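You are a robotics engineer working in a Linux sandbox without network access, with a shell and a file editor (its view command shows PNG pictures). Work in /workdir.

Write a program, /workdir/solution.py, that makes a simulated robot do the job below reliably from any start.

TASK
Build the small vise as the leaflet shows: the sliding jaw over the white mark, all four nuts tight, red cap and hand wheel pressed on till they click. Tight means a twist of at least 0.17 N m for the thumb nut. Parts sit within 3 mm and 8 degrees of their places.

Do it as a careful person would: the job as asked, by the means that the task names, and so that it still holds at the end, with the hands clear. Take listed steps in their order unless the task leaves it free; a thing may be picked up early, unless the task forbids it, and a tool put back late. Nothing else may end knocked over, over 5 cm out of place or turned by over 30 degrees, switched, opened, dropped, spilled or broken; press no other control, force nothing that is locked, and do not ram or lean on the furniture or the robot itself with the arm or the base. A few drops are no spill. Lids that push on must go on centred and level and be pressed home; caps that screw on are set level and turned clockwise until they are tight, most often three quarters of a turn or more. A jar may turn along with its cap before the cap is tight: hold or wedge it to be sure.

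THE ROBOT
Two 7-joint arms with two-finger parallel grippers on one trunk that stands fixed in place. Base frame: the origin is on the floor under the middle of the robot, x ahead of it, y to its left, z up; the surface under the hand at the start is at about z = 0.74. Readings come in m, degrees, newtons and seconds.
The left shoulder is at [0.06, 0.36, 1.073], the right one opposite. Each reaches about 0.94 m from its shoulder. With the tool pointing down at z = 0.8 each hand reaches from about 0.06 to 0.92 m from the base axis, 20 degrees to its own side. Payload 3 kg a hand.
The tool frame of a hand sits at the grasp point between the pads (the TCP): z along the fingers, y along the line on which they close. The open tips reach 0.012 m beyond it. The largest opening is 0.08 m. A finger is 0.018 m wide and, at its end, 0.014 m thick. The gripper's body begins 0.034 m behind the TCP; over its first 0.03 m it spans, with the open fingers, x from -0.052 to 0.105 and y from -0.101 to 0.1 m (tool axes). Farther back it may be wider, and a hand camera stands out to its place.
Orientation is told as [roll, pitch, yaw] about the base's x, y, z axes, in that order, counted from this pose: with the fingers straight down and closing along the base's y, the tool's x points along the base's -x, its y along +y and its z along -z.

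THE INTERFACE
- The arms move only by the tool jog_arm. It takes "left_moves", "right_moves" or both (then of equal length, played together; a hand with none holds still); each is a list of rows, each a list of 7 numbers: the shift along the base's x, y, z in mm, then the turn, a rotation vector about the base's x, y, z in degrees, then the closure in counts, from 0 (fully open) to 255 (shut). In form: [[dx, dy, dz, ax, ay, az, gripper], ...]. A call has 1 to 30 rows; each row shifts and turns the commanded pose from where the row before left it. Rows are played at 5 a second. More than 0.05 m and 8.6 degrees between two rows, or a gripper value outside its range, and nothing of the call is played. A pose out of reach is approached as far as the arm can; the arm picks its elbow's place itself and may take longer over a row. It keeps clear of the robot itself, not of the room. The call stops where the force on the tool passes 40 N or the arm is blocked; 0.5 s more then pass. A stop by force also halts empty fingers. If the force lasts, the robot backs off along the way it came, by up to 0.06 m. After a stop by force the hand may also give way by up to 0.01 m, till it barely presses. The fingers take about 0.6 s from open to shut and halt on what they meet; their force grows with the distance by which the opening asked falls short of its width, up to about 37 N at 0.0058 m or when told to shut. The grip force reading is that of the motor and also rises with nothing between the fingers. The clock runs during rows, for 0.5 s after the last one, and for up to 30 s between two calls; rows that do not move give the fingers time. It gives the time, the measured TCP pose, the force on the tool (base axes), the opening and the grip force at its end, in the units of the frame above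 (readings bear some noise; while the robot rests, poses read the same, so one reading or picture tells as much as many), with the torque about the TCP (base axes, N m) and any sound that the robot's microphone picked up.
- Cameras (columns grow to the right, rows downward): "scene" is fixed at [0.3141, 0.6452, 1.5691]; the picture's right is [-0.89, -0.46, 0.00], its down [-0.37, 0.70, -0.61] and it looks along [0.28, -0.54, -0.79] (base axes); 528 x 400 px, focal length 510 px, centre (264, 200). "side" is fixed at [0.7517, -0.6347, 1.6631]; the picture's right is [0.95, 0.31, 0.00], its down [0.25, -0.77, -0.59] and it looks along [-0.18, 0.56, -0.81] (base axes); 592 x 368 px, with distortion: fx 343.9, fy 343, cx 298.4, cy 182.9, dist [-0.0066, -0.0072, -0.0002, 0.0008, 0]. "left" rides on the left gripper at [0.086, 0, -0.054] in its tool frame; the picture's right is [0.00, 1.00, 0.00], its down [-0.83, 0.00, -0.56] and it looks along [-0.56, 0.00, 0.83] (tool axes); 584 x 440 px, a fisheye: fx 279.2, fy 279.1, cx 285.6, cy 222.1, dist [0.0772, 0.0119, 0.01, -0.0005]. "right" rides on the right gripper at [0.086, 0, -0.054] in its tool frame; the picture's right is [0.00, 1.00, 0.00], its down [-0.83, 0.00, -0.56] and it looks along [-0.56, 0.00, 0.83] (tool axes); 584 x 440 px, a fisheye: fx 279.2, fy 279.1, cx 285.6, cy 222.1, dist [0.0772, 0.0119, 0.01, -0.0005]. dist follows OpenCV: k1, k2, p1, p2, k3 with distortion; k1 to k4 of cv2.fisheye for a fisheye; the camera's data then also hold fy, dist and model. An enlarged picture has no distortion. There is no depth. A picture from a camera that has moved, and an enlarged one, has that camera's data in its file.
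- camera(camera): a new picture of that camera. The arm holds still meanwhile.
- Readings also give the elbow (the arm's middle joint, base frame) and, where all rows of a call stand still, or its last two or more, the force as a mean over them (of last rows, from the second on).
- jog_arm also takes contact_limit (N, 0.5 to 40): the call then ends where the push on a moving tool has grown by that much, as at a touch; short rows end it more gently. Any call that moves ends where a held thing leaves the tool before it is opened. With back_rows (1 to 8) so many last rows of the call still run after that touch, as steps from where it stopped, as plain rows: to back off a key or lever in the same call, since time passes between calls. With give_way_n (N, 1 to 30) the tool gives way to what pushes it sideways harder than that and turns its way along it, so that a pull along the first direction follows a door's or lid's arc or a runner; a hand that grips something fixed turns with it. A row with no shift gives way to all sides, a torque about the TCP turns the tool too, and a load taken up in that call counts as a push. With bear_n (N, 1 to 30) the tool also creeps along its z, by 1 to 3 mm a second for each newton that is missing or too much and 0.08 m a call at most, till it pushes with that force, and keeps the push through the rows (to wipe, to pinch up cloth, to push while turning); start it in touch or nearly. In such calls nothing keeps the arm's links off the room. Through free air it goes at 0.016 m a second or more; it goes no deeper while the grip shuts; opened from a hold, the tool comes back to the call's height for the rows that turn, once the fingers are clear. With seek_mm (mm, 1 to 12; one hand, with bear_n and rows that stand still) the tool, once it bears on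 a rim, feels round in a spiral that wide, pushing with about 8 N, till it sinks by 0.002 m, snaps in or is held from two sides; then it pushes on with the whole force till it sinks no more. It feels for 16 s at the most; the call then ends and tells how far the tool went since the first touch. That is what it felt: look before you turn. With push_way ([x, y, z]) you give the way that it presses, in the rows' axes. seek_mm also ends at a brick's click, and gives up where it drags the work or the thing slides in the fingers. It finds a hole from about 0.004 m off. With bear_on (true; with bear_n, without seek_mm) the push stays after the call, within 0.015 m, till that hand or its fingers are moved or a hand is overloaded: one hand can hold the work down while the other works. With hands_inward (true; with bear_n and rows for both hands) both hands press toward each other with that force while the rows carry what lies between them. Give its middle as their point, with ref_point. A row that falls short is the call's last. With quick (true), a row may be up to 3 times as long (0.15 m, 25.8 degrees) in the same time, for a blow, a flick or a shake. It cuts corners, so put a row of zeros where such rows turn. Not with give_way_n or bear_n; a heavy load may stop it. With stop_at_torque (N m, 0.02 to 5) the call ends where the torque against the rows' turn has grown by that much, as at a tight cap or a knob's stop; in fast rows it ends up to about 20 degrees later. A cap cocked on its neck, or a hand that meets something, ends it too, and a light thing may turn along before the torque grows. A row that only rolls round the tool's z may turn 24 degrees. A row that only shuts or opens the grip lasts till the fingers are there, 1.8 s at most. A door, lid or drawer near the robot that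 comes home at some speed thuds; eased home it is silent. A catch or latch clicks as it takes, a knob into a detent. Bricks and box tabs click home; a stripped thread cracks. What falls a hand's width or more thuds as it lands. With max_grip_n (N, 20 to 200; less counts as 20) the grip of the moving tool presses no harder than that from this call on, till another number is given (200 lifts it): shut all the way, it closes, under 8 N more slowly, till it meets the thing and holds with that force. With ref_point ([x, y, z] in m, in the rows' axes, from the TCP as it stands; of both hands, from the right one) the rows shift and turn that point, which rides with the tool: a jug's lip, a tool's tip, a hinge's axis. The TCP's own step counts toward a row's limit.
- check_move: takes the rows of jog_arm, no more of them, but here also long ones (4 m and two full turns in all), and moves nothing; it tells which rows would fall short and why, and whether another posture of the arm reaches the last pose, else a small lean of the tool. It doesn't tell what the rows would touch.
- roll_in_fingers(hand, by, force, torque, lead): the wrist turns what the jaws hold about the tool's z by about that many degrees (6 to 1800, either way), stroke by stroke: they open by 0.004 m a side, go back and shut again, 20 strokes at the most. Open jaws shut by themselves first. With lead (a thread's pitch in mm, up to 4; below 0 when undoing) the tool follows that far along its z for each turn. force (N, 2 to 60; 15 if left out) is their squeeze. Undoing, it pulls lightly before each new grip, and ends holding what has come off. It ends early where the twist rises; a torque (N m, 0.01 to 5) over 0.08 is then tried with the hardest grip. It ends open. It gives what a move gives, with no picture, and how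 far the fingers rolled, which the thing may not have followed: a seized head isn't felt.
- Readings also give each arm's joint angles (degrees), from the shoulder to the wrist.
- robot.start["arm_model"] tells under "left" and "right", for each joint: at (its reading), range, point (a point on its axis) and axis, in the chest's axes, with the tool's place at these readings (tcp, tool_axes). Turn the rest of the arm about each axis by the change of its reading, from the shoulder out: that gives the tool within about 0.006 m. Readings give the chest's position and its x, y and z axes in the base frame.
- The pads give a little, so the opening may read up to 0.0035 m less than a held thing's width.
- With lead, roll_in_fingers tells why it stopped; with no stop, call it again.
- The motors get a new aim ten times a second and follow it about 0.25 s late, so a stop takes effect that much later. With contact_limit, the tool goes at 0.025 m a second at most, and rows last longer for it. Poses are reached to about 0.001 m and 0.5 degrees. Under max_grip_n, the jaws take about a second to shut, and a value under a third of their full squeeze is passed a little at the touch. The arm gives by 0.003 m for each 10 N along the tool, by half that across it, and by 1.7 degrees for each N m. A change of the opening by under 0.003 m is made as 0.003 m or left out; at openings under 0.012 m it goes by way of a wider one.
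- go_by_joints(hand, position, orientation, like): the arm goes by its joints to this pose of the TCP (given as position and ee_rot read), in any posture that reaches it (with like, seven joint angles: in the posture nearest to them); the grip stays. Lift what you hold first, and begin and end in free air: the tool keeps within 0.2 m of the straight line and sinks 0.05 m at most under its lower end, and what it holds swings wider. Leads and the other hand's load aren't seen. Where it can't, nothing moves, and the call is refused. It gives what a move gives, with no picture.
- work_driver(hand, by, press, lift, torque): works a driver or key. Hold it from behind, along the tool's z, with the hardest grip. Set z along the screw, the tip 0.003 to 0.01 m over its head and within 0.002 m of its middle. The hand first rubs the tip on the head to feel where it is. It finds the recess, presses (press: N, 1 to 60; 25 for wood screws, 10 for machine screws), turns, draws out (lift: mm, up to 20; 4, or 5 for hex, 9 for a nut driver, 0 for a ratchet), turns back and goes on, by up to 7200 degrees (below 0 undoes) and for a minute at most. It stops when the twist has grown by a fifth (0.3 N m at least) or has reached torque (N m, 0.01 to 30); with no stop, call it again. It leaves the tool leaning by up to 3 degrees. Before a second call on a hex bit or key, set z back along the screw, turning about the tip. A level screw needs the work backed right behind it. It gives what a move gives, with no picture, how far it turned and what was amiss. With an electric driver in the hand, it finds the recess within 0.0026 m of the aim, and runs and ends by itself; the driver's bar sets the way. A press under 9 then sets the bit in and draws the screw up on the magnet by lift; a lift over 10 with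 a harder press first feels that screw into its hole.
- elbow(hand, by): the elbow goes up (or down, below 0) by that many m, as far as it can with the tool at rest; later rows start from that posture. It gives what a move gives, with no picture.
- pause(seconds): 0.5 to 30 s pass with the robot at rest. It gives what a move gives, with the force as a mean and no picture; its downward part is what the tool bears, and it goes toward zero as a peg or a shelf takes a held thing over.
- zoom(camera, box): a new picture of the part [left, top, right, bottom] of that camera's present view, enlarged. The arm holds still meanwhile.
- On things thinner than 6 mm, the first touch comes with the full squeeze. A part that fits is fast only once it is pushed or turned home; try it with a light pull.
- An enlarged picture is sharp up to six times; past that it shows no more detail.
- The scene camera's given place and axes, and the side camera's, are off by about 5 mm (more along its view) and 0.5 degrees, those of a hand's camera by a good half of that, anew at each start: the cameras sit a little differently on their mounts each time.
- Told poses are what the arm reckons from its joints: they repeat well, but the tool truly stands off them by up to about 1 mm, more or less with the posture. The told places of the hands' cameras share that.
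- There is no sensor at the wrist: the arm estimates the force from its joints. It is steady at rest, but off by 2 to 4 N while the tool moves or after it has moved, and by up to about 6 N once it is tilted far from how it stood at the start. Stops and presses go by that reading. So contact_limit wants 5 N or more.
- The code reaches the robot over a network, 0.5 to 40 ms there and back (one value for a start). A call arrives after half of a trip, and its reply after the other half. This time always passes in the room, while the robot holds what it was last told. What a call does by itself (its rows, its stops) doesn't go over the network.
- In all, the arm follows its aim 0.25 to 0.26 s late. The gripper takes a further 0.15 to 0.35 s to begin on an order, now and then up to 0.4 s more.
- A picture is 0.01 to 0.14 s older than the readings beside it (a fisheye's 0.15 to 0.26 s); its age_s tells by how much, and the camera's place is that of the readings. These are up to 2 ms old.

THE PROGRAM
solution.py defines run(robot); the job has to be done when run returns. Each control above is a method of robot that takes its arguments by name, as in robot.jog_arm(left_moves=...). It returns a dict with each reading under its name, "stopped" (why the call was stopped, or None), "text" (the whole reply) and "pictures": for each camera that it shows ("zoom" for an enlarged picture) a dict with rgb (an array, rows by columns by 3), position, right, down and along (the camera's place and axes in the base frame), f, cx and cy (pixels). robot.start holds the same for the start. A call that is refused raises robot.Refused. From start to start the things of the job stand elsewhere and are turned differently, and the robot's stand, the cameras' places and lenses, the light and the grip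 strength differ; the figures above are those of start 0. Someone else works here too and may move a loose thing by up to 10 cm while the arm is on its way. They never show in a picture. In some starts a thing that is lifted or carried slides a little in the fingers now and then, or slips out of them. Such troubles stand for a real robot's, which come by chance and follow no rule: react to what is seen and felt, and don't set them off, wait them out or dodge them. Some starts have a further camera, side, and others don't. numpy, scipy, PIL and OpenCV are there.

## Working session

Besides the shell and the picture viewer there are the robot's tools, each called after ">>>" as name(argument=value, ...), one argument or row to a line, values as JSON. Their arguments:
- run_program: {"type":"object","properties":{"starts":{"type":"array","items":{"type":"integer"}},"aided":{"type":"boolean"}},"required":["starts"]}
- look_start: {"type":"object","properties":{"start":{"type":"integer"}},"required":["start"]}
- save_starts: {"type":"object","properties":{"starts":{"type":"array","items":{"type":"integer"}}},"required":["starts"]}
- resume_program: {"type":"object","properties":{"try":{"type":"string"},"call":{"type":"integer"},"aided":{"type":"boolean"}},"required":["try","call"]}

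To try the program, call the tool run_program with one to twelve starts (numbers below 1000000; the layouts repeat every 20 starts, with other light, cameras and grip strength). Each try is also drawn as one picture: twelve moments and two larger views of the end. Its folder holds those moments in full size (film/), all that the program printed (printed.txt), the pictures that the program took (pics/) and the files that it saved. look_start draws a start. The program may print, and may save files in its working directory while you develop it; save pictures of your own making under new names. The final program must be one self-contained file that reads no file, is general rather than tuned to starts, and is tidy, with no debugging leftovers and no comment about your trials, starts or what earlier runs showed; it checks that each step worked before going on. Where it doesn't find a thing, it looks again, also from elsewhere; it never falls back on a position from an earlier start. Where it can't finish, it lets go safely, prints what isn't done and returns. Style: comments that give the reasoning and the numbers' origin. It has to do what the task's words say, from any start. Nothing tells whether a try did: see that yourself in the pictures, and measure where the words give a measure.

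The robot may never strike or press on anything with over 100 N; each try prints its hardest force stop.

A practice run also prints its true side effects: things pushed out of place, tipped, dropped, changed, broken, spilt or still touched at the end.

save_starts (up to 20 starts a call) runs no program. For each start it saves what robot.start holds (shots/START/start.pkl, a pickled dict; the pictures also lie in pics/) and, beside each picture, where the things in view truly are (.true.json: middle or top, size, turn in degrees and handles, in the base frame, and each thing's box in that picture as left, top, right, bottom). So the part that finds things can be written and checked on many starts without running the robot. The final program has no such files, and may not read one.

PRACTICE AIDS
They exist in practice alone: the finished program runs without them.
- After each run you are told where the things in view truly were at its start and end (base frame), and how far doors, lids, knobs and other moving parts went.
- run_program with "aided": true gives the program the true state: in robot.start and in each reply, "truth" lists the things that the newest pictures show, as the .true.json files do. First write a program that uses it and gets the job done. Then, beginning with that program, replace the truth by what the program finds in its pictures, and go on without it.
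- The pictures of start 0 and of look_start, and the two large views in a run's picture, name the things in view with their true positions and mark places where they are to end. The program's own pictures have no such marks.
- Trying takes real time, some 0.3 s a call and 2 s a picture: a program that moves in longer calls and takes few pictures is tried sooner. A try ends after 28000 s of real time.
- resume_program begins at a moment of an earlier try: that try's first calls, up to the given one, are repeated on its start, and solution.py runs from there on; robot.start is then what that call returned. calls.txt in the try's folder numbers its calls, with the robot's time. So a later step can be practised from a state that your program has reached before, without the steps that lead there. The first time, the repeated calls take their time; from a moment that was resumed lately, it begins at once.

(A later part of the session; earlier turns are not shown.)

```bash
cd /workdir && grep -v "force on the tool changed" runs/026_start28/log.txt | grep -B7 "TROUBLE nut the fingers met" | grep -v "SURVEY\|STEP" | cut -c1-200 | head -70
```

```text
   inspect nut moved [ 0.71  0.11 -1.27] axis 1.8 up 44.0 share 0.66
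     pic 26
   inspect nut moved [ 0.77  0.04 -1.35] axis 1.8 up 44.0 share 0.68
     pic 27
   settled True [ 490.44 -281.09  745.32] r[44.81 18.73 42.69]
 move right nut final cost 5.0 w 24 hold [ 0.  0. 16.] pick [ 498.81 -289.36  756.16] 47 put [ 593.65 -141.92  817.79] 0
  gripped n 533 pos [ 503.9 -295.6  763.4] off [ 5.09 -6.24  7.24] [-0.38  0.   -0.47] F [-0.7  0.2  0.9] T [ 0.2  -0.34  0.17] gap 39.6
TROUBLE nut the fingers met something call 533
--
   inspect nut moved [ 1.18  0.79 -1.86] axis 1.4 up 44.0 share 0.67
     pic 28
   inspect nut moved [ 1.2   0.81 -1.93] axis 1.5 up 44.0 share 0.69
     pic 29
   settled True [ 490.43 -281.11  745.25] r[44.84 18.64 42.49]
 move right nut final cost 7.8 w 24 hold [ 0.  0. 16.] pick [ 498.78 -289.41  756.08] 47 put [ 593.65 -141.92  817.79] 0
  gripped n 603 pos [ 505.2 -295.4  763.2] off [ 6.42 -5.99  7.12] [-0.39 -0.   -0.25] F [-0.3  0.6  0. ] T [ 0.1  -0.1  -0.09] gap 39.6
TROUBLE nut the fingers met something call 603
--
   inspect nut moved [ 1.06 -0.01 -1.81] axis 1.1 up 44.1 share 0.68
     pic 30
   inspect nut moved [ 1.13  0.01 -1.95] axis 1.1 up 44.0 share 0.69
     pic 31
   settled True [ 490.31 -281.24  745.25] r[44.85 18.61 42.42]
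 move right nut final cost 11.7 w 24 hold [ 0.  0. 16.] pick [ 498.65 -289.56  756.08] 47 put [ 593.65 -141.92  817.79] 0
  gripped n 673 pos [ 506.  -296.1  763.4] off [ 7.35 -6.54  7.32] [-0.19 -0.48  0.01] F [-0.6  1.9 -0.5] T [ 0.09 -0.18  0.1 ] gap 39.6
TROUBLE nut the fingers met something call 673
--
   inspect nut moved [ 0.88 -0.61 -1.45] axis 2.1 up 44.0 share 0.67
     pic 32
   inspect nut moved [ 0.86 -0.56 -1.5 ] axis 2.2 up 43.9 share 0.69
     pic 33
   settled True [ 490.45 -281.5   745.29] r[44.8  18.77 42.8 ]
 move right nut final cost 15.3 w 24 hold [ 0.  0. 16.] pick [ 498.85 -289.75  756.13] 47 put [ 593.56 -141.8   818.04] 0
  gripped n 743 pos [ 504.3 -295.   763.2] off [ 5.45 -5.25  7.07] [-0.4  -0.12  0.05] F [-1.9  1.5  1.9] T [-0.01 -0.41  0.05] gap 39.6
TROUBLE nut the fingers met something call 743
--
   inspect nut moved [ 1.11  0.77 -1.84] axis 1.1 up 44.1 share 0.65
     pic 34
   inspect nut moved [ 1.15  0.77 -1.96] axis 1.1 up 44.0 share 0.66
     pic 35
   settled True [ 490.41 -280.85  745.29] r[44.83 18.66 42.54]
 move right nut final cost 17.7 w 24 hold [ 0.  0. 16.] pick [ 498.76 -289.14  756.13] 47 put [ 593.56 -141.8   818.04] 0
  gripped n 813 pos [ 505.5 -294.8  763.2] off [ 6.74 -5.66  7.07] [-0.26 -0.26 -0.3 ] F [-1.4  3.2  2.4] T [-0.04 -0.41  0.2 ] gap 39.6
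TROUBLE nut the fingers met something call 813
--
   inspect nut moved [ 1.16  0.07 -1.75] axis 1.2 up 44.1 share 0.67
     pic 36
   inspect nut moved [ 1.2   0.11 -1.9 ] axis 1.2 up 44.1 share 0.66
     pic 37
   settled True [ 490.27 -280.74  745.28] r[44.85 18.57 42.34]
 move right nut final cost 21.1 w 24 hold [ 0.  0. 16.] pick [ 498.59 -289.07  756.12] 47 put [ 593.56 -141.8   818.04] 0
  gripped n 883 pos [ 505.2 -296.   763.9] off [ 6.61 -6.93  7.78] [-0.04  0.24 -0.16] F [-1.2  1.3  0.6] T [ 0.04 -0.31  0.08] gap 39.6
TROUBLE nut the fingers met something call 883
--
   inspect nut moved [ 1.09 -0.25 -1.98] axis 2.2 up 44.1 share 0.66
     pic 38
   inspect nut moved [ 1.01 -0.28 -2.02] axis 2.2 up 44.1 share 0.68
     pic 39
   settled True [ 490.15 -280.9   745.25] r[44.82 18.65 42.54]
 move right nut final cost 24.2 w 24 hold [ 0.  0. 16.] pick [ 498.5  -289.19  756.09] 47 put [ 593.37 -141.97  817.66] 0
  gripped n 953 pos [ 505.7 -295.5  763.6] off [ 7.2  -6.31  7.51] [-0.04 -0.04  0.01] F [-2.2  2.8  3. ] T [ 0.03 -0.45  0.1 ] gap 39.6
TROUBLE nut the fingers met something call 953
--
   inspect nut moved [ 0.91  0.59 -1.88] axis 1.1 up 44.1 share 0.65
     pic 40
   inspect nut moved [ 1.11  0.45 -1.95] axis 1.2 up 44.1 share 0.67
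     pic 41
   settled True [ 489.99 -280.9   745.3 ] r[44.8  18.73 42.71]
 move right nut final cost 27.9 w 24 hold [ 0.  0. 16.] pick [ 498.37 -289.17  756.14] 47 put [ 593.37 -141.97  817.66] 0
  gripped n 1023 pos [ 504.7 -295.   763.7] off [ 6.33 -5.83  7.56] [-0.04 -0.04  0.13] F [-2.1  1.4  1.2] T [-0.01 -0.49  0.04] gap 39.6
```

```bash
cd /workdir && wc -l src/* && cat build.py
```

```text
    13 src/00_head.py
   252 src/10_geometry.py
   147 src/20_shapes.py
   208 src/30_vision.py
   207 src/40_arm.py
   318 src/50_scene.py
   379 src/60_plan.py
   478 src/70_job.py
  2002 total
import glob,sys
# usage: build.py final | build.py [RESUME=path] [extra dev files]
parts=[open(f).read().strip('\n') for f in sorted(glob.glob('/workdir/src/*.py'))]
open('/workdir/dev/core.py','w').write('\n\n\n'.join(parts)+'\n')
if sys.argv[1:]==['final']:
    text=''.join(l for l in ('\n\n\n'.join(parts)+'\n').splitlines(True) if '#DEBUG' not in l)
else:
    parts.append(open('/workdir/dev/debug.py').read())
    parts+=[f'RESUME={f[7:]!r}' if f.startswith('RESUME=') else open(f).read() for f in sys.argv[1:]]
    text='\n\n\n'.join(parts)+'\n'
open('/workdir/solution.py','w').write(text)
```

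```bash
cd /workdir && cat src/60_plan*
```

```text
# ---------------------------------------------------------------------------------------------
# Planning: which hand takes a part how, and whether it has to be put down and taken anew.
# ---------------------------------------------------------------------------------------------

SPREAD = 5.0         # the fingers come and go at least this much wider than the part
HOVER = 70.0         # so far beyond the tool, a thing is in the middle of the hand camera's view
RISE = 35.0          # at full speed a held part comes no nearer to where it will touch; it may have slid out
PITCHES = np.arange(-180, 180, 10)
PARKED = np.array([420, 520, 1100])        # where the left hand is out of the way; the right one opposite


@dataclass(eq=False)
class Pinch:
    """A way to hold a part, in its own frame. The hand may pitch about the line on which the fingers close."""
    centre: tuple                # where the middle of the pads goes
    across: np.ndarray
    width: float
    backs: tuple                 # by how much they may stay behind that; the deepest grip is the safest
    fitting: float = -1          # up to which pitch the part can be fitted so
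    above: tuple = (0, 0, 1)     # where the hand is at pitch 0
    costs: tuple = (0, 0)        # for the two ways round


def jaw_pinches(back, front):
    """One finger goes into the T-slot. The other pinches are for setting a fallen jaw up."""
    return [Pinch(((back + front - 8) / 2, 0, 21), X, front - 8 - back, (0, 6), 30),
            Pinch(((back + front) / 2, 0, 12), X, front - back, (6, 14, 22)),
            Pinch((2, 0, 15), Z, 30, (0, 8, 16), above=(1, 0, 0))]


PINCHES = {
    BED: [Pinch((0, y, 29), Y, 20, (0,), 20) for y in (-32, 32)],
    # The spindle is best held at its balance point, with its collar in view.
    SPINDLE: [Pinch((0, 0, z), X, 12, (0, 2), 20, (0, 1, 0), (3 + abs(z + 55) / 10, abs(z + 55) / 10)) for z in (-38, -55, -75, -95)],
    FIXED_JAW: jaw_pinches(-16, 26),
    SLIDING_JAW: jaw_pinches(-22, 28),
    KEEP: [Pinch((0, 0, 10.5), X, 32, (0, 3, 8), 30), Pinch((0, 0, 7), Z, 14, (0, 8), above=(1, 0, 0))],
    SADDLE: [Pinch((0, 0, 53), turn(a * Z) @ X, 12, (0,), 20) for a in range(0, 180, 45)] +
            [Pinch((0, 0, 26), Y, 43, (0, 6)), Pinch((0, 0, 28), X, 26, (0, 6))],
    # A face sinks into its slot, so it is held by its top: across its thickness, or by its ends beside the cap.
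    FACE: [Pinch((6, 0, 24), X, 12, (0, -5), 0), Pinch((5, 0, 24), Y, 56, (0, -5), 0, costs=(2, 2)),
           Pinch((11, 0, 12), Y, 46, (3, 6, 9)), Pinch((4, 0, 12), Y, 46, (3, 6, 9)), Pinch((1, 0, 12), Y, 56, (3, 6, 9))],
    NUT: [Pinch((0, 0, 10), X, 24, (0.6, 3, 6), 0, costs=(0,)), Pinch((0, 0, 5), X, 24, (1, 4, 7), costs=(0,)),
          Pinch((0, 0, 7.5), Z, 15, (3,), above=(0, 1, 0), costs=(0,))],
    CAP: [Pinch((0, 0, 6.5), X, 22, (5, 6.5), 0, costs=(0,)), Pinch((0, 0, 9), X, 22, (5, 8), costs=(0,)),
          Pinch((0, 0, 7), Z, 14, (3,), above=(0, 1, 0), costs=(0,))],
    WHEEL: [Pinch((0, 0, 19), X, 53, (-3, 3), 20, (0, 1, 0)), Pinch((0, 0, 16), X, 53, (3, 6), above=(0, 1, 0))],
}


class Holds:
    """All holds of a kind, as arrays over its pinches' variants and PITCHES: the tool's pose in the part's
    frame, the width, the cost (infinite if the hand doesn't fit), and whether the part can be fitted so."""

    def __init__(self, kind):
        rows = []
        for pinch in PINCHES[kind]:
            for side, cost in zip((1, -1), pinch.costs):
                y, z = side * pinch.across, -np.array(pinch.above, float)
                for back in pinch.backs:
                    tools = np.array([frame(np.c_[np.cross(y, z), y, z] @ turn(pitch * Y), pinch.centre) @ shift(z=-3 - back)
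                                      for pitch in PITCHES])
                    rows.append((tools, np.full(len(tools), pinch.width), np.abs(PITCHES) <= pinch.fitting,
                                 cost + abs(back - pinch.backs[0]) / 3 + self._cost(kind.shape, tools, pinch.width)))
        self.tools, self.widths, self.fitting, self.costs = map(np.array, zip(*rows))

    @staticmethod
    def _cost(shape, tools, width):
        """Little contact with the pads costs; the rest of the hand has to stay clear of the part."""
        pads = [grid(np.arange(-8, 9, 2), [k * (width / 2 - 1)], np.arange(-5, 12, 2)) for k in (-1, 1)]
        contact = np.min([np.sum(shape.distance(place_each(tools, pad)) < 0, 1) for pad in pads], 0)
        clear = hand_shape(width + 2).distance(place_each(inv(tools), shape.skin)).min(1) > 0
        return np.where(clear & (contact >= 5), 12 / (contact + 1), np.inf)


holds_of = lru_cache(maxsize=None)(Holds)


@dataclass(eq=False)
class Step:
    """One part of the leaflet's order, and where it goes in its host."""
    kind: Kind
    host: Kind
    pose: np.ndarray
    depth: float                 # from the first possible touch to its seat
    short: float = 0.0           # the hand lets go, or begins to turn, so far before the seat
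    spread: float = SPREAD
    way: tuple = (0, 0, -1)      # in the host's frame

    def target(self, scene, back=0.0):
        """Where the part goes, and the way it goes there, in the base frame."""
        host = self.host_in(scene).pose
        way = host[:3, :3] @ self.way
        return moved(host @ self.pose, -back * way), way

    def host_in(self, scene):
        return next(thing for thing in scene.bed + scene.built if thing.kind is self.host)

    def miss(self, scene, thing):
        return norm(thing.middle - place(self.target(scene)[0], thing.shape.middle))

    def judge(self, scene, view, others):
        """Gives the part's pose as the view shows it on its way into the seat, and whether it sits there."""
        shape, seat = self.kind.shape, self.target(scene)[0]
        pivot = self.host_in(scene).pose @ frame(None, place(self.pose, shape.middle))
        play = 4 if self.kind is SADDLE else 1                         # nothing guides the saddle along the spindle
        home, share = fit(shape, seat, [view], others, 2, (play, 1, 0.4, 0.5, 0.5, 3), pivot)
        shifts = grid(np.arange(-play, play + 1), (-1, 0, 1), np.arange(3, self.depth + 4)) @ pivot[:3, :3].T
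        tilts = [pivot @ frame(turn(tilt)) @ inv(pivot) @ seat for tilt in grid((0, -4, 4), (0, -4, 4), [0])]
        stuck, rival = max((fit(shape, pose, [view], others, 2, (play, 1, 3, 3, 3, 3), pivot)
                            for pose in search(shape, tilts, [view], shifts, 1.5, 3)), key=second)
        # One picture tells a height only to some 3 mm; a part that catches on its way stays far higher.
        high = unplace(pivot, place(stuck, shape.middle))[2] > 3.5 and share < self.kind.doubt * rival
        off = unplace(pivot, place(home, shape.middle))
        askew = self.kind.twins is not SPINS and abs(yaw_of(home[:3, :3] @ seat[:3, :3].T)) > 5
        log('   check', off, round(yaw_of(home[:3, :3] @ seat[:3, :3].T), 1), round(share, 2), 'rival', unplace(pivot, place(stuck, shape.middle)), round(rival, 2))  #DEBUG
        return stuck if high else home, share > 0.6 * self.kind.enough and norm(off) < 2.3 and not (high or askew)


LYING = np.c_[Y, Z, X]           # a round part's axis along the bed
STEPS = [
    Step(SPINDLE, BED, frame(LYING, (83.6, 0, SEAT + 6)), 16, spread=2.5),     # the channel just takes the fingers
    Step(FIXED_JAW, BED, shift(-STUD_X, 0, WAYS), 37),
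    Step(KEEP, BED, shift(STUD_X, 0, WAYS), 21),
    *[Step(NUT, BED, shift(x, y, WAYS + thick), 7, 5.7)
      for x, thick in ((-STUD_X, 30), (STUD_X, 14)) for y in (-STUD_Y, STUD_Y)],
    Step(SADDLE, BED, shift(MARK, 0, RIDE), 25),
    Step(SLIDING_JAW, SADDLE, frame(turn(180 * Z), (0, 0, WAYS - RIDE)), 40),
    Step(CAP, SADDLE, shift(0, 0, WAYS + 30 - RIDE), 10, 1.3),
    Step(FACE, FIXED_JAW, shift(18.7, 0, 6), 24, 11),                          # it drops the rest by itself
    Step(FACE, SLIDING_JAW, shift(20.7, 0, 6), 24, 11),
    Step(WHEEL, BED, frame(LYING, (119.8, 0, SEAT + 6)), 12, 2, way=(-1, 0, 0)),
]


@dataclass(eq=False)
class Move:
    """A part is taken with the tool at pick and let go with the tool at put: in its seat, or to be taken anew."""
    cost: float
    arm: Arm
    hold: np.ndarray
    width: float
    pick: np.ndarray
    put: np.ndarray
    final: bool
    thing: Thing = None


class Planner:
    def __init__(self, scene, arms):
        self.scene, self.arms = scene, arms
        self.avoided, self.barred = [], []                             # tool poses that failed; places an arm didn't reach

    def effort(self, arm, tools):
        """What speaks against these poses of an arm's tool: its lean, a stretched or crossed arm, a turned wrist."""
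        wrists, planes = arm.wrist(tools)
        radii = arm.radius(tools[..., :3, 3])
        costs = (np.degrees(np.arccos(np.clip(-tools[..., 2, 2], -1, 1))) / 25 + np.maximum(radii - 740, 0) / 30
                 + np.maximum(-arm.sign * planes - 45, 0) / 8 + np.abs(wrists + 20) / 150)
        for tool in self.avoided:
            costs += 3 * (np.abs((tools - tool) * (50, 50, 50, 1)).max((-1, -2)) < 10)
        for who, at in self.barred:
            costs[(who is arm) & (norm(tools[..., :2, 3] - at[:2], axis=-1) < 100)] = np.inf
        apart = norm(((tools @ shift(z=-150))[..., :3, 3] - PARKED * (1, -arm.sign, 1))[..., :2], axis=-1)
        return np.where((radii < 950) & (apart > 260), costs, np.inf)  # clear of the other hand, each being 200 wide

    def crowding(self, opening, tools, without, least):
        """What it costs that things are near the hand; infinite with less room than least."""
        room, cloth = self.scene.room(hand_shape(opening), tools, without, least + 0.1)
        costs = np.where(room > least, np.maximum(10 - cloth, 0) / 8, np.inf)
        # The ground's height is well known, so the tips may come near it: the room is judged a little higher.
        if (room > least).any():
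            costs[room > least] += 0.6 * (5 - self.scene.room(hand_shape(opening), moved(tools[room > least], 3.5 * Z), without)[0])
        return costs

    def table(self, kind, pose, usable, without=(), step=None, margin=0.0):
        """For each arm and hold, the cost of having the part at pose, and the tool's pose for that.
        With a step, it is fitted there. margin is reach to spare."""
        holds = holds_of(kind)
        tools = pose @ np.array(kind.twins) @ holds.tools[:, :, None]
        usable = (usable & np.isfinite(holds.costs))[..., None] & (tools[..., 2, 2] < -0.47)    # leaning 62 degrees at most
        crowding = np.full(usable.shape, np.inf)
        before = moved(tools, (step.short - step.depth - 14) * step.target(self.scene)[1] if step else 25 * Z)
        for width in np.unique(holds.widths[usable.any(2)]):
            these = usable & (holds.widths == width)[..., None]
            crowding[these] = self.crowding(width + (step.spread if step else SPREAD), tools[these], without, 0 if step else 0.6)
            if step and kind is WHEEL:                                 # it alone comes from the side
                crowding[these] += self.crowding(width, before[these], without, 0)
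        if step and kind is NUT:
            crowding[:] = crowding.max(2, keepdims=True)               # the hand turns all round there
        costs = np.array([crowding + self.effort(arm, tools) for arm in self.arms])
        for arm, cost in zip(self.arms, costs):
            outward = margin * unit((pose[:3, 3] - arm.shoulder) * (1, 1, 0))
            for poses in (moved(tools, outward), moved(before, outward), tools @ shift(z=-HOVER), moved(before, RISE * Z)):
                if np.isfinite(cost).any():
                    cost[np.isfinite(cost)] += arm.strain(poses[np.isfinite(cost)]) / 80
        variants, pitches = np.indices(holds.costs.shape)
        return costs.min(3), tools[variants, pitches, costs.argmin(3)]

    def fitting(self, step, without=(), margin=0.0):
        """The table for a step's seat. The part's own way in must be free too: the wheel passes lower than a board."""
        scene = self.scene
        way = np.array([step.target(scene, back)[0] for back in (0, step.depth + 12)])
        free = scene.room(step.kind.shape, way, scene.bed + scene.built + scene.loose, 8)[0].min() > margin / 3
        return self.table(step.kind, step.target(scene, step.short)[0], holds_of(step.kind).fitting & free, without, step, margin)

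    def spots(self, thing):
        """A few free places to put the part down: away from the edge, in easy reach of both hands if possible."""
        scene, chart = self.scene, self.scene.chart
        points = grid(np.arange(330, 800, 20), np.arange(-500, 500, 20), [TABLE])
        for point in points:
            point[2] = scene.level(point)
        inland = cv2.erode(np.uint8(chart.top & (scene.heights == 0)), np.ones((31, 31)))
        free = np.where(chart.at(inland, points) > 0.9, 90.0, 0)
        for other in scene.solids(thing) + scene.leaflet:
            if other in scene.boards:                                  # well on a board or well beside it
                outside = np.abs(unplace(other.pose, points)[:, :2]) - other.shape.corners.max(0)[:2]
                free = np.minimum(free, np.abs(outside.max(1)) + 25)
            else:
                free = np.minimum(free, other.distance(points + 15 * Z))
        radii = np.array([arm.radius(points) for arm in self.arms])
        costs = (norm(points - thing.middle, axis=1) / 200 + np.maximum(np.abs(radii - 540) - 100, 0).sum(0) / 50
                 + np.maximum(thing.shape.radius + 70 - free, 0) / 15)
        costs[free < min(thing.shape.radius + 25, 85)] = np.inf
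        chosen = []
        while len(chosen) < 3 and np.isfinite(costs.min()):
            chosen.append(points[costs.argmin()])
            costs[norm(points - chosen[-1], axis=1) < 110] = np.inf
        return chosen

    def has_place(self, thing, pose):
        """Whether nothing but the ground would be near the part at that pose."""
        return self.scene.room(thing.shape, moved(pose, 8 * Z)[None], [thing], 8)[0][0] > 6

    def plan(self, things, step):
        """The first of the fewest moves that bring one of the things to its seat; None if there are none."""
        kind, holds = step.kind, holds_of(step.kind)

        def cheapest(picks, puts, final):
            costs = picks[0] + puts[0] + holds.costs
            k = np.unravel_index(costs.argmin(), costs.shape)
            return Move(costs[k], self.arms[k[0]], holds.tools[k[1:]], holds.widths[k[1:]], picks[1][k], puts[1][k], final)

        def tilted(table):
            """A part may be let go up to 20 degrees off its rest; it falls into it."""
            costs = np.array([np.roll(table[0], k, 2) + k * k for k in range(-2, 3)])
            tools = np.array([np.roll(table[1], k, 2) for k in range(-2, 3)])
            return costs.min(0), tools[(costs.argmin(0), *np.indices(costs.shape[1:]))]

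        @lru_cache(maxsize=None)
        def rests(thing):
            poses = [kind.resting(up, yaw, at) for at in self.spots(thing) for up in kind.ups
                     for yaw in range(0, 360, 360 if kind.twins is SPINS and abs(up[2]) == 1 else 45)]
            return [(-(pose @ np.array(kind.twins) @ holds.tools[:, :, None])[..., 2, 2].min(2),
                     lru_cache(maxsize=None)(lambda pose=pose: self.table(kind, pose, True, [thing])))
                    for pose in poses if self.has_place(thing, pose)]

        def first_move(thing, picks, more):
            if more == 0:
                return cheapest(picks, fittings[thing], True)
            moves, taken = [], np.isfinite(picks[0] + holds.costs).any(0)
            for downward, table in rests(thing):
                # The tables take long, so rests are passed over for which the hand would have to lie flat.
                if (downward[taken] > 0.4).any() and (more > 1 or (downward[holds.fitting] > 0.5).any()):
                    move = cheapest(picks, tilted(table()), False)
                    if np.isfinite(move.cost):
                        move.cost += first_move(thing, table(), more - 1).cost
                    moves.append(move)
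                    if sum(np.isfinite(move.cost) for move in moves) > 3 - more:
                        break
            return min(moves, key=lambda move: move.cost, default=Move(np.inf, *[None] * 6))

        fittings = {thing: self.fitting(step, [thing]) for thing in things}
        for more in range(4):
            if more < 2:
                picks = {thing: self.table(kind, thing.pose, holds.fitting | (more > 0), [thing]) for thing in things}
            moves = [replace(first_move(thing, picks[thing], more), thing=thing) for thing in things
                     if np.isfinite(fittings[thing][0]).any()]
            if any(np.isfinite(move.cost) for move in moves):
                return min(moves, key=lambda move: move.cost)
        return None

    def grab(self, thing):
        """A move that brings a cramped part into the open, held wherever the fingers have room; else None."""
        skin, rows = place(thing.pose, thing.shape.surface(2)), []
        square = heading(min(thing.pose[:3, :3].T, key=lambda axis: abs(axis[2])))
        for yaw, pitch in grid(square + np.arange(0, 360, 15), (0, -25, 25)):
            tool = tool_down(thing.middle, yaw) @ frame(turn(pitch * Y))
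            points = unplace(tool, skin)
            for x, z in grid(np.linspace(-0.9, 0.9, 9) * thing.shape.radius, np.arange(points[:, 2].min() - 7, 6, 3)):
                local = points - (x, 0, z)
                between = local[(np.abs(local[:, 0]) < 10.5) & (local[:, 2] < 12)]
                padded = between[(np.abs(between[:, 0]) < 7.5) & (np.abs(between[:, 2] - 2.5) < 7.5)]
                if len(padded) < 5 or between[:, 2].min() < -30:
                    continue
                # The pads have to meet it first, at places that lie about opposite each other.
                low, high = between[:, 1].min(), between[:, 1].max()
                a, b = padded[padded[:, 1] < low + 0.5, ::2], padded[padded[:, 1] > high - 0.5, ::2]
                if len(a) and len(b) and 8 < high - low < OPEN - SPREAD:
                    skew = norm(np.maximum(np.maximum(a.min(0) - b.max(0), b.min(0) - a.max(0)), 0)) / (high - low)
                    if skew < 0.5:
                        rows.append((8 * skew + (abs(x) + abs(z)) / 5, np.ceil(high - low), tool @ shift(x, (low + high) / 2, z)))
        if not rows:
            return None
        costs, widths, tools = map(np.array, zip(*rows))
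        for width in np.unique(widths):
            costs[widths == width] += self.crowding(width + SPREAD, tools[widths == width], [thing], 0.6)
        moves = [Move(cost, arm, inv(thing.pose) @ tool, width, tool, None, False, thing) for arm in self.arms
                 for cost, width, tool in zip(costs + self.effort(arm, tools), widths, tools) if np.isfinite(cost)]
        spots = self.spots(thing)
        for move in sorted(moves, key=lambda move: move.cost)[:100]:
            for at in spots:
                move.put = moved(move.pick, at - np.r_[thing.middle[:2], skin[:, 2].min()])
                if (np.isfinite(move.arm.strain([move.pick, move.pick @ shift(z=-HOVER), move.put])).all()
                        and self.has_place(thing, move.put @ inv(move.hold))):
                    return move
        return None

    def viewpoint(self, arm, thing, yaw, views):
        """A pose over the part, about at that yaw, from which it shows well and otherwise than in the views so far."""
        outward = unit((thing.middle - arm.shoulder) * (1, 1, 0))
        tries = grid((0, -60, 60, -120), np.arange(-180, 180, 30), (0, 50), (0, 25))
        tools = np.array([frame(turn(lean * np.cross(Z, outward)), thing.middle + by * outward)
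                          @ tool_down((HOVER + 10 + up) * Z, yaw + a) for by, a, up, lean in tries])
        costs = np.abs(tries) @ (1 / 40, 1 / 180, 1 / 40, 1 / 25) + self.effort(arm, tools) + arm.strain(tools) / 80
        costs[self.scene.room(hand_shape(OPEN), tools, (), 15)[0] < 15] = np.inf
        skin, near = thing.skin()[::10], [other for other in self.scene.solids(thing) if other.distance(thing.middle[None]) < 80]
        for k in np.flatnonzero(np.isfinite(costs)):
            eye = place(tools[k], arm.camera[:3, 3])
            local = unplace(tools[k] @ arm.camera, skin)
            hidden = [other.shape.hides(unplace(other.pose, skin), unplace(other.pose, eye), -1.0) for other in near]
            hidden.append(hand_shape(OPEN, False).hides(unplace(tools[k], skin), arm.camera[:3, 3], 0))
            hidden.append((np.abs(local[:, :2]) > (1.3, 0.85) * local[:, 2:]).any(1))      # beyond the picture's edges
            costs[k] += 8 * np.mean(np.any(hidden, 0))
            costs[k] += max(25 - angle(eye - thing.middle, Z), 0) / 5   # from straight above, its sides don't show
            costs[k] += sum(max(40 - angle(eye - thing.middle, view.eye - thing.middle), 0) / 5 for view in views)
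        return tools[costs.argmin()] if np.isfinite(costs.min()) else None

    def handovers(self, pose, steps):
        """With the bed at pose, how many parts would have to change hands; infinite if one couldn't be fitted."""
        scene, count = copy(self.scene), 0
        scene.bed, scene.built, scene.loose = [Thing(BED.shape, pose, BED)], [], []
        # The leaflet's place is known only to some 15 mm.
        scene.leaflet = [Thing(card.shape, card.pose @ shift(x=-15)) for card in scene.leaflet]
        for step in STEPS:
            scene.built.append(Thing(step.kind.shape, step.target(scene)[0], step.kind))
        parts = scene.built
        for step in steps[::-1]:                                       # the wheel is the hardest to get at
            scene.built = parts[:STEPS.index(step)]
            able = np.isfinite(Planner(scene, self.arms).fitting(step, margin=20)[0]).any((1, 2))
            if not able.any():
                return np.inf
            reached = [[arm.radius(thing.middle) < 780 for arm in self.arms] for thing in self.scene.loose if thing.kind is step.kind]
            count += np.mean([not (able & arms).any() for arms in reached] or [0]) * (5 if step.kind is SPINDLE else 1)
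        return count

    def drag(self, steps):
        """The move that slides the bed to where all parts can be fitted; None if it best stays where it is."""
        scene, bed, holds = self.scene, self.scene.bed[0], holds_of(BED)
        best, least = None, self.handovers(bed.pose, steps)
        picks = self.table(BED, bed.pose, holds.fitting, [bed])
        # Held by a wall, the bed turns only while it slides, by about a degree in 4 mm.
        ways = [way for way in grid(*[np.arange(-250, 251, 25)] * 2, np.arange(-45, 46, 15)) if 4 * abs(way[2]) < norm(way[:2])]
        for effort, x, y, yaw in sorted((1 + norm(way[:2]) / 100 + abs(way[2]) / 20, *way) for way in ways):
            if effort >= least:
                break
            poses = np.array([moved(bed.pose @ frame(turn(s * yaw * Z)), (s * x, s * y, 0)) for s in np.linspace(0, 1, 9)])
            room, cloth = scene.room(BED.shape, moved(poses, 12 * Z), [bed, *scene.built], 12)
            if (room[1:] < min(room[0], 12) - 0.5).any() or cloth.min() < min(cloth[0], 0) or not (
                    scene.chart.at(scene.chart.top, place(poses[-1], 1.3 * BED.shape.corners)) > 0.9).all():
                continue
            puts = self.table(BED, poses[-1], holds.fitting, [bed, *scene.built])
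            costs = picks[0] + puts[0] + holds.costs
            costs[np.abs([arm.wrist(a)[0] - arm.wrist(b)[0] for arm, a, b in zip(self.arms, picks[1], puts[1])]) > 120] = np.inf
            k = np.unravel_index(costs.argmin(), costs.shape)
            total = effort + self.handovers(poses[-1], steps) if np.isfinite(costs[k]) else np.inf
            if total < least:
                best, least = Move(total, self.arms[k[0]], holds.tools[k[1:]], 20, picks[1][k], puts[1][k], False, bed), total
        return best
```

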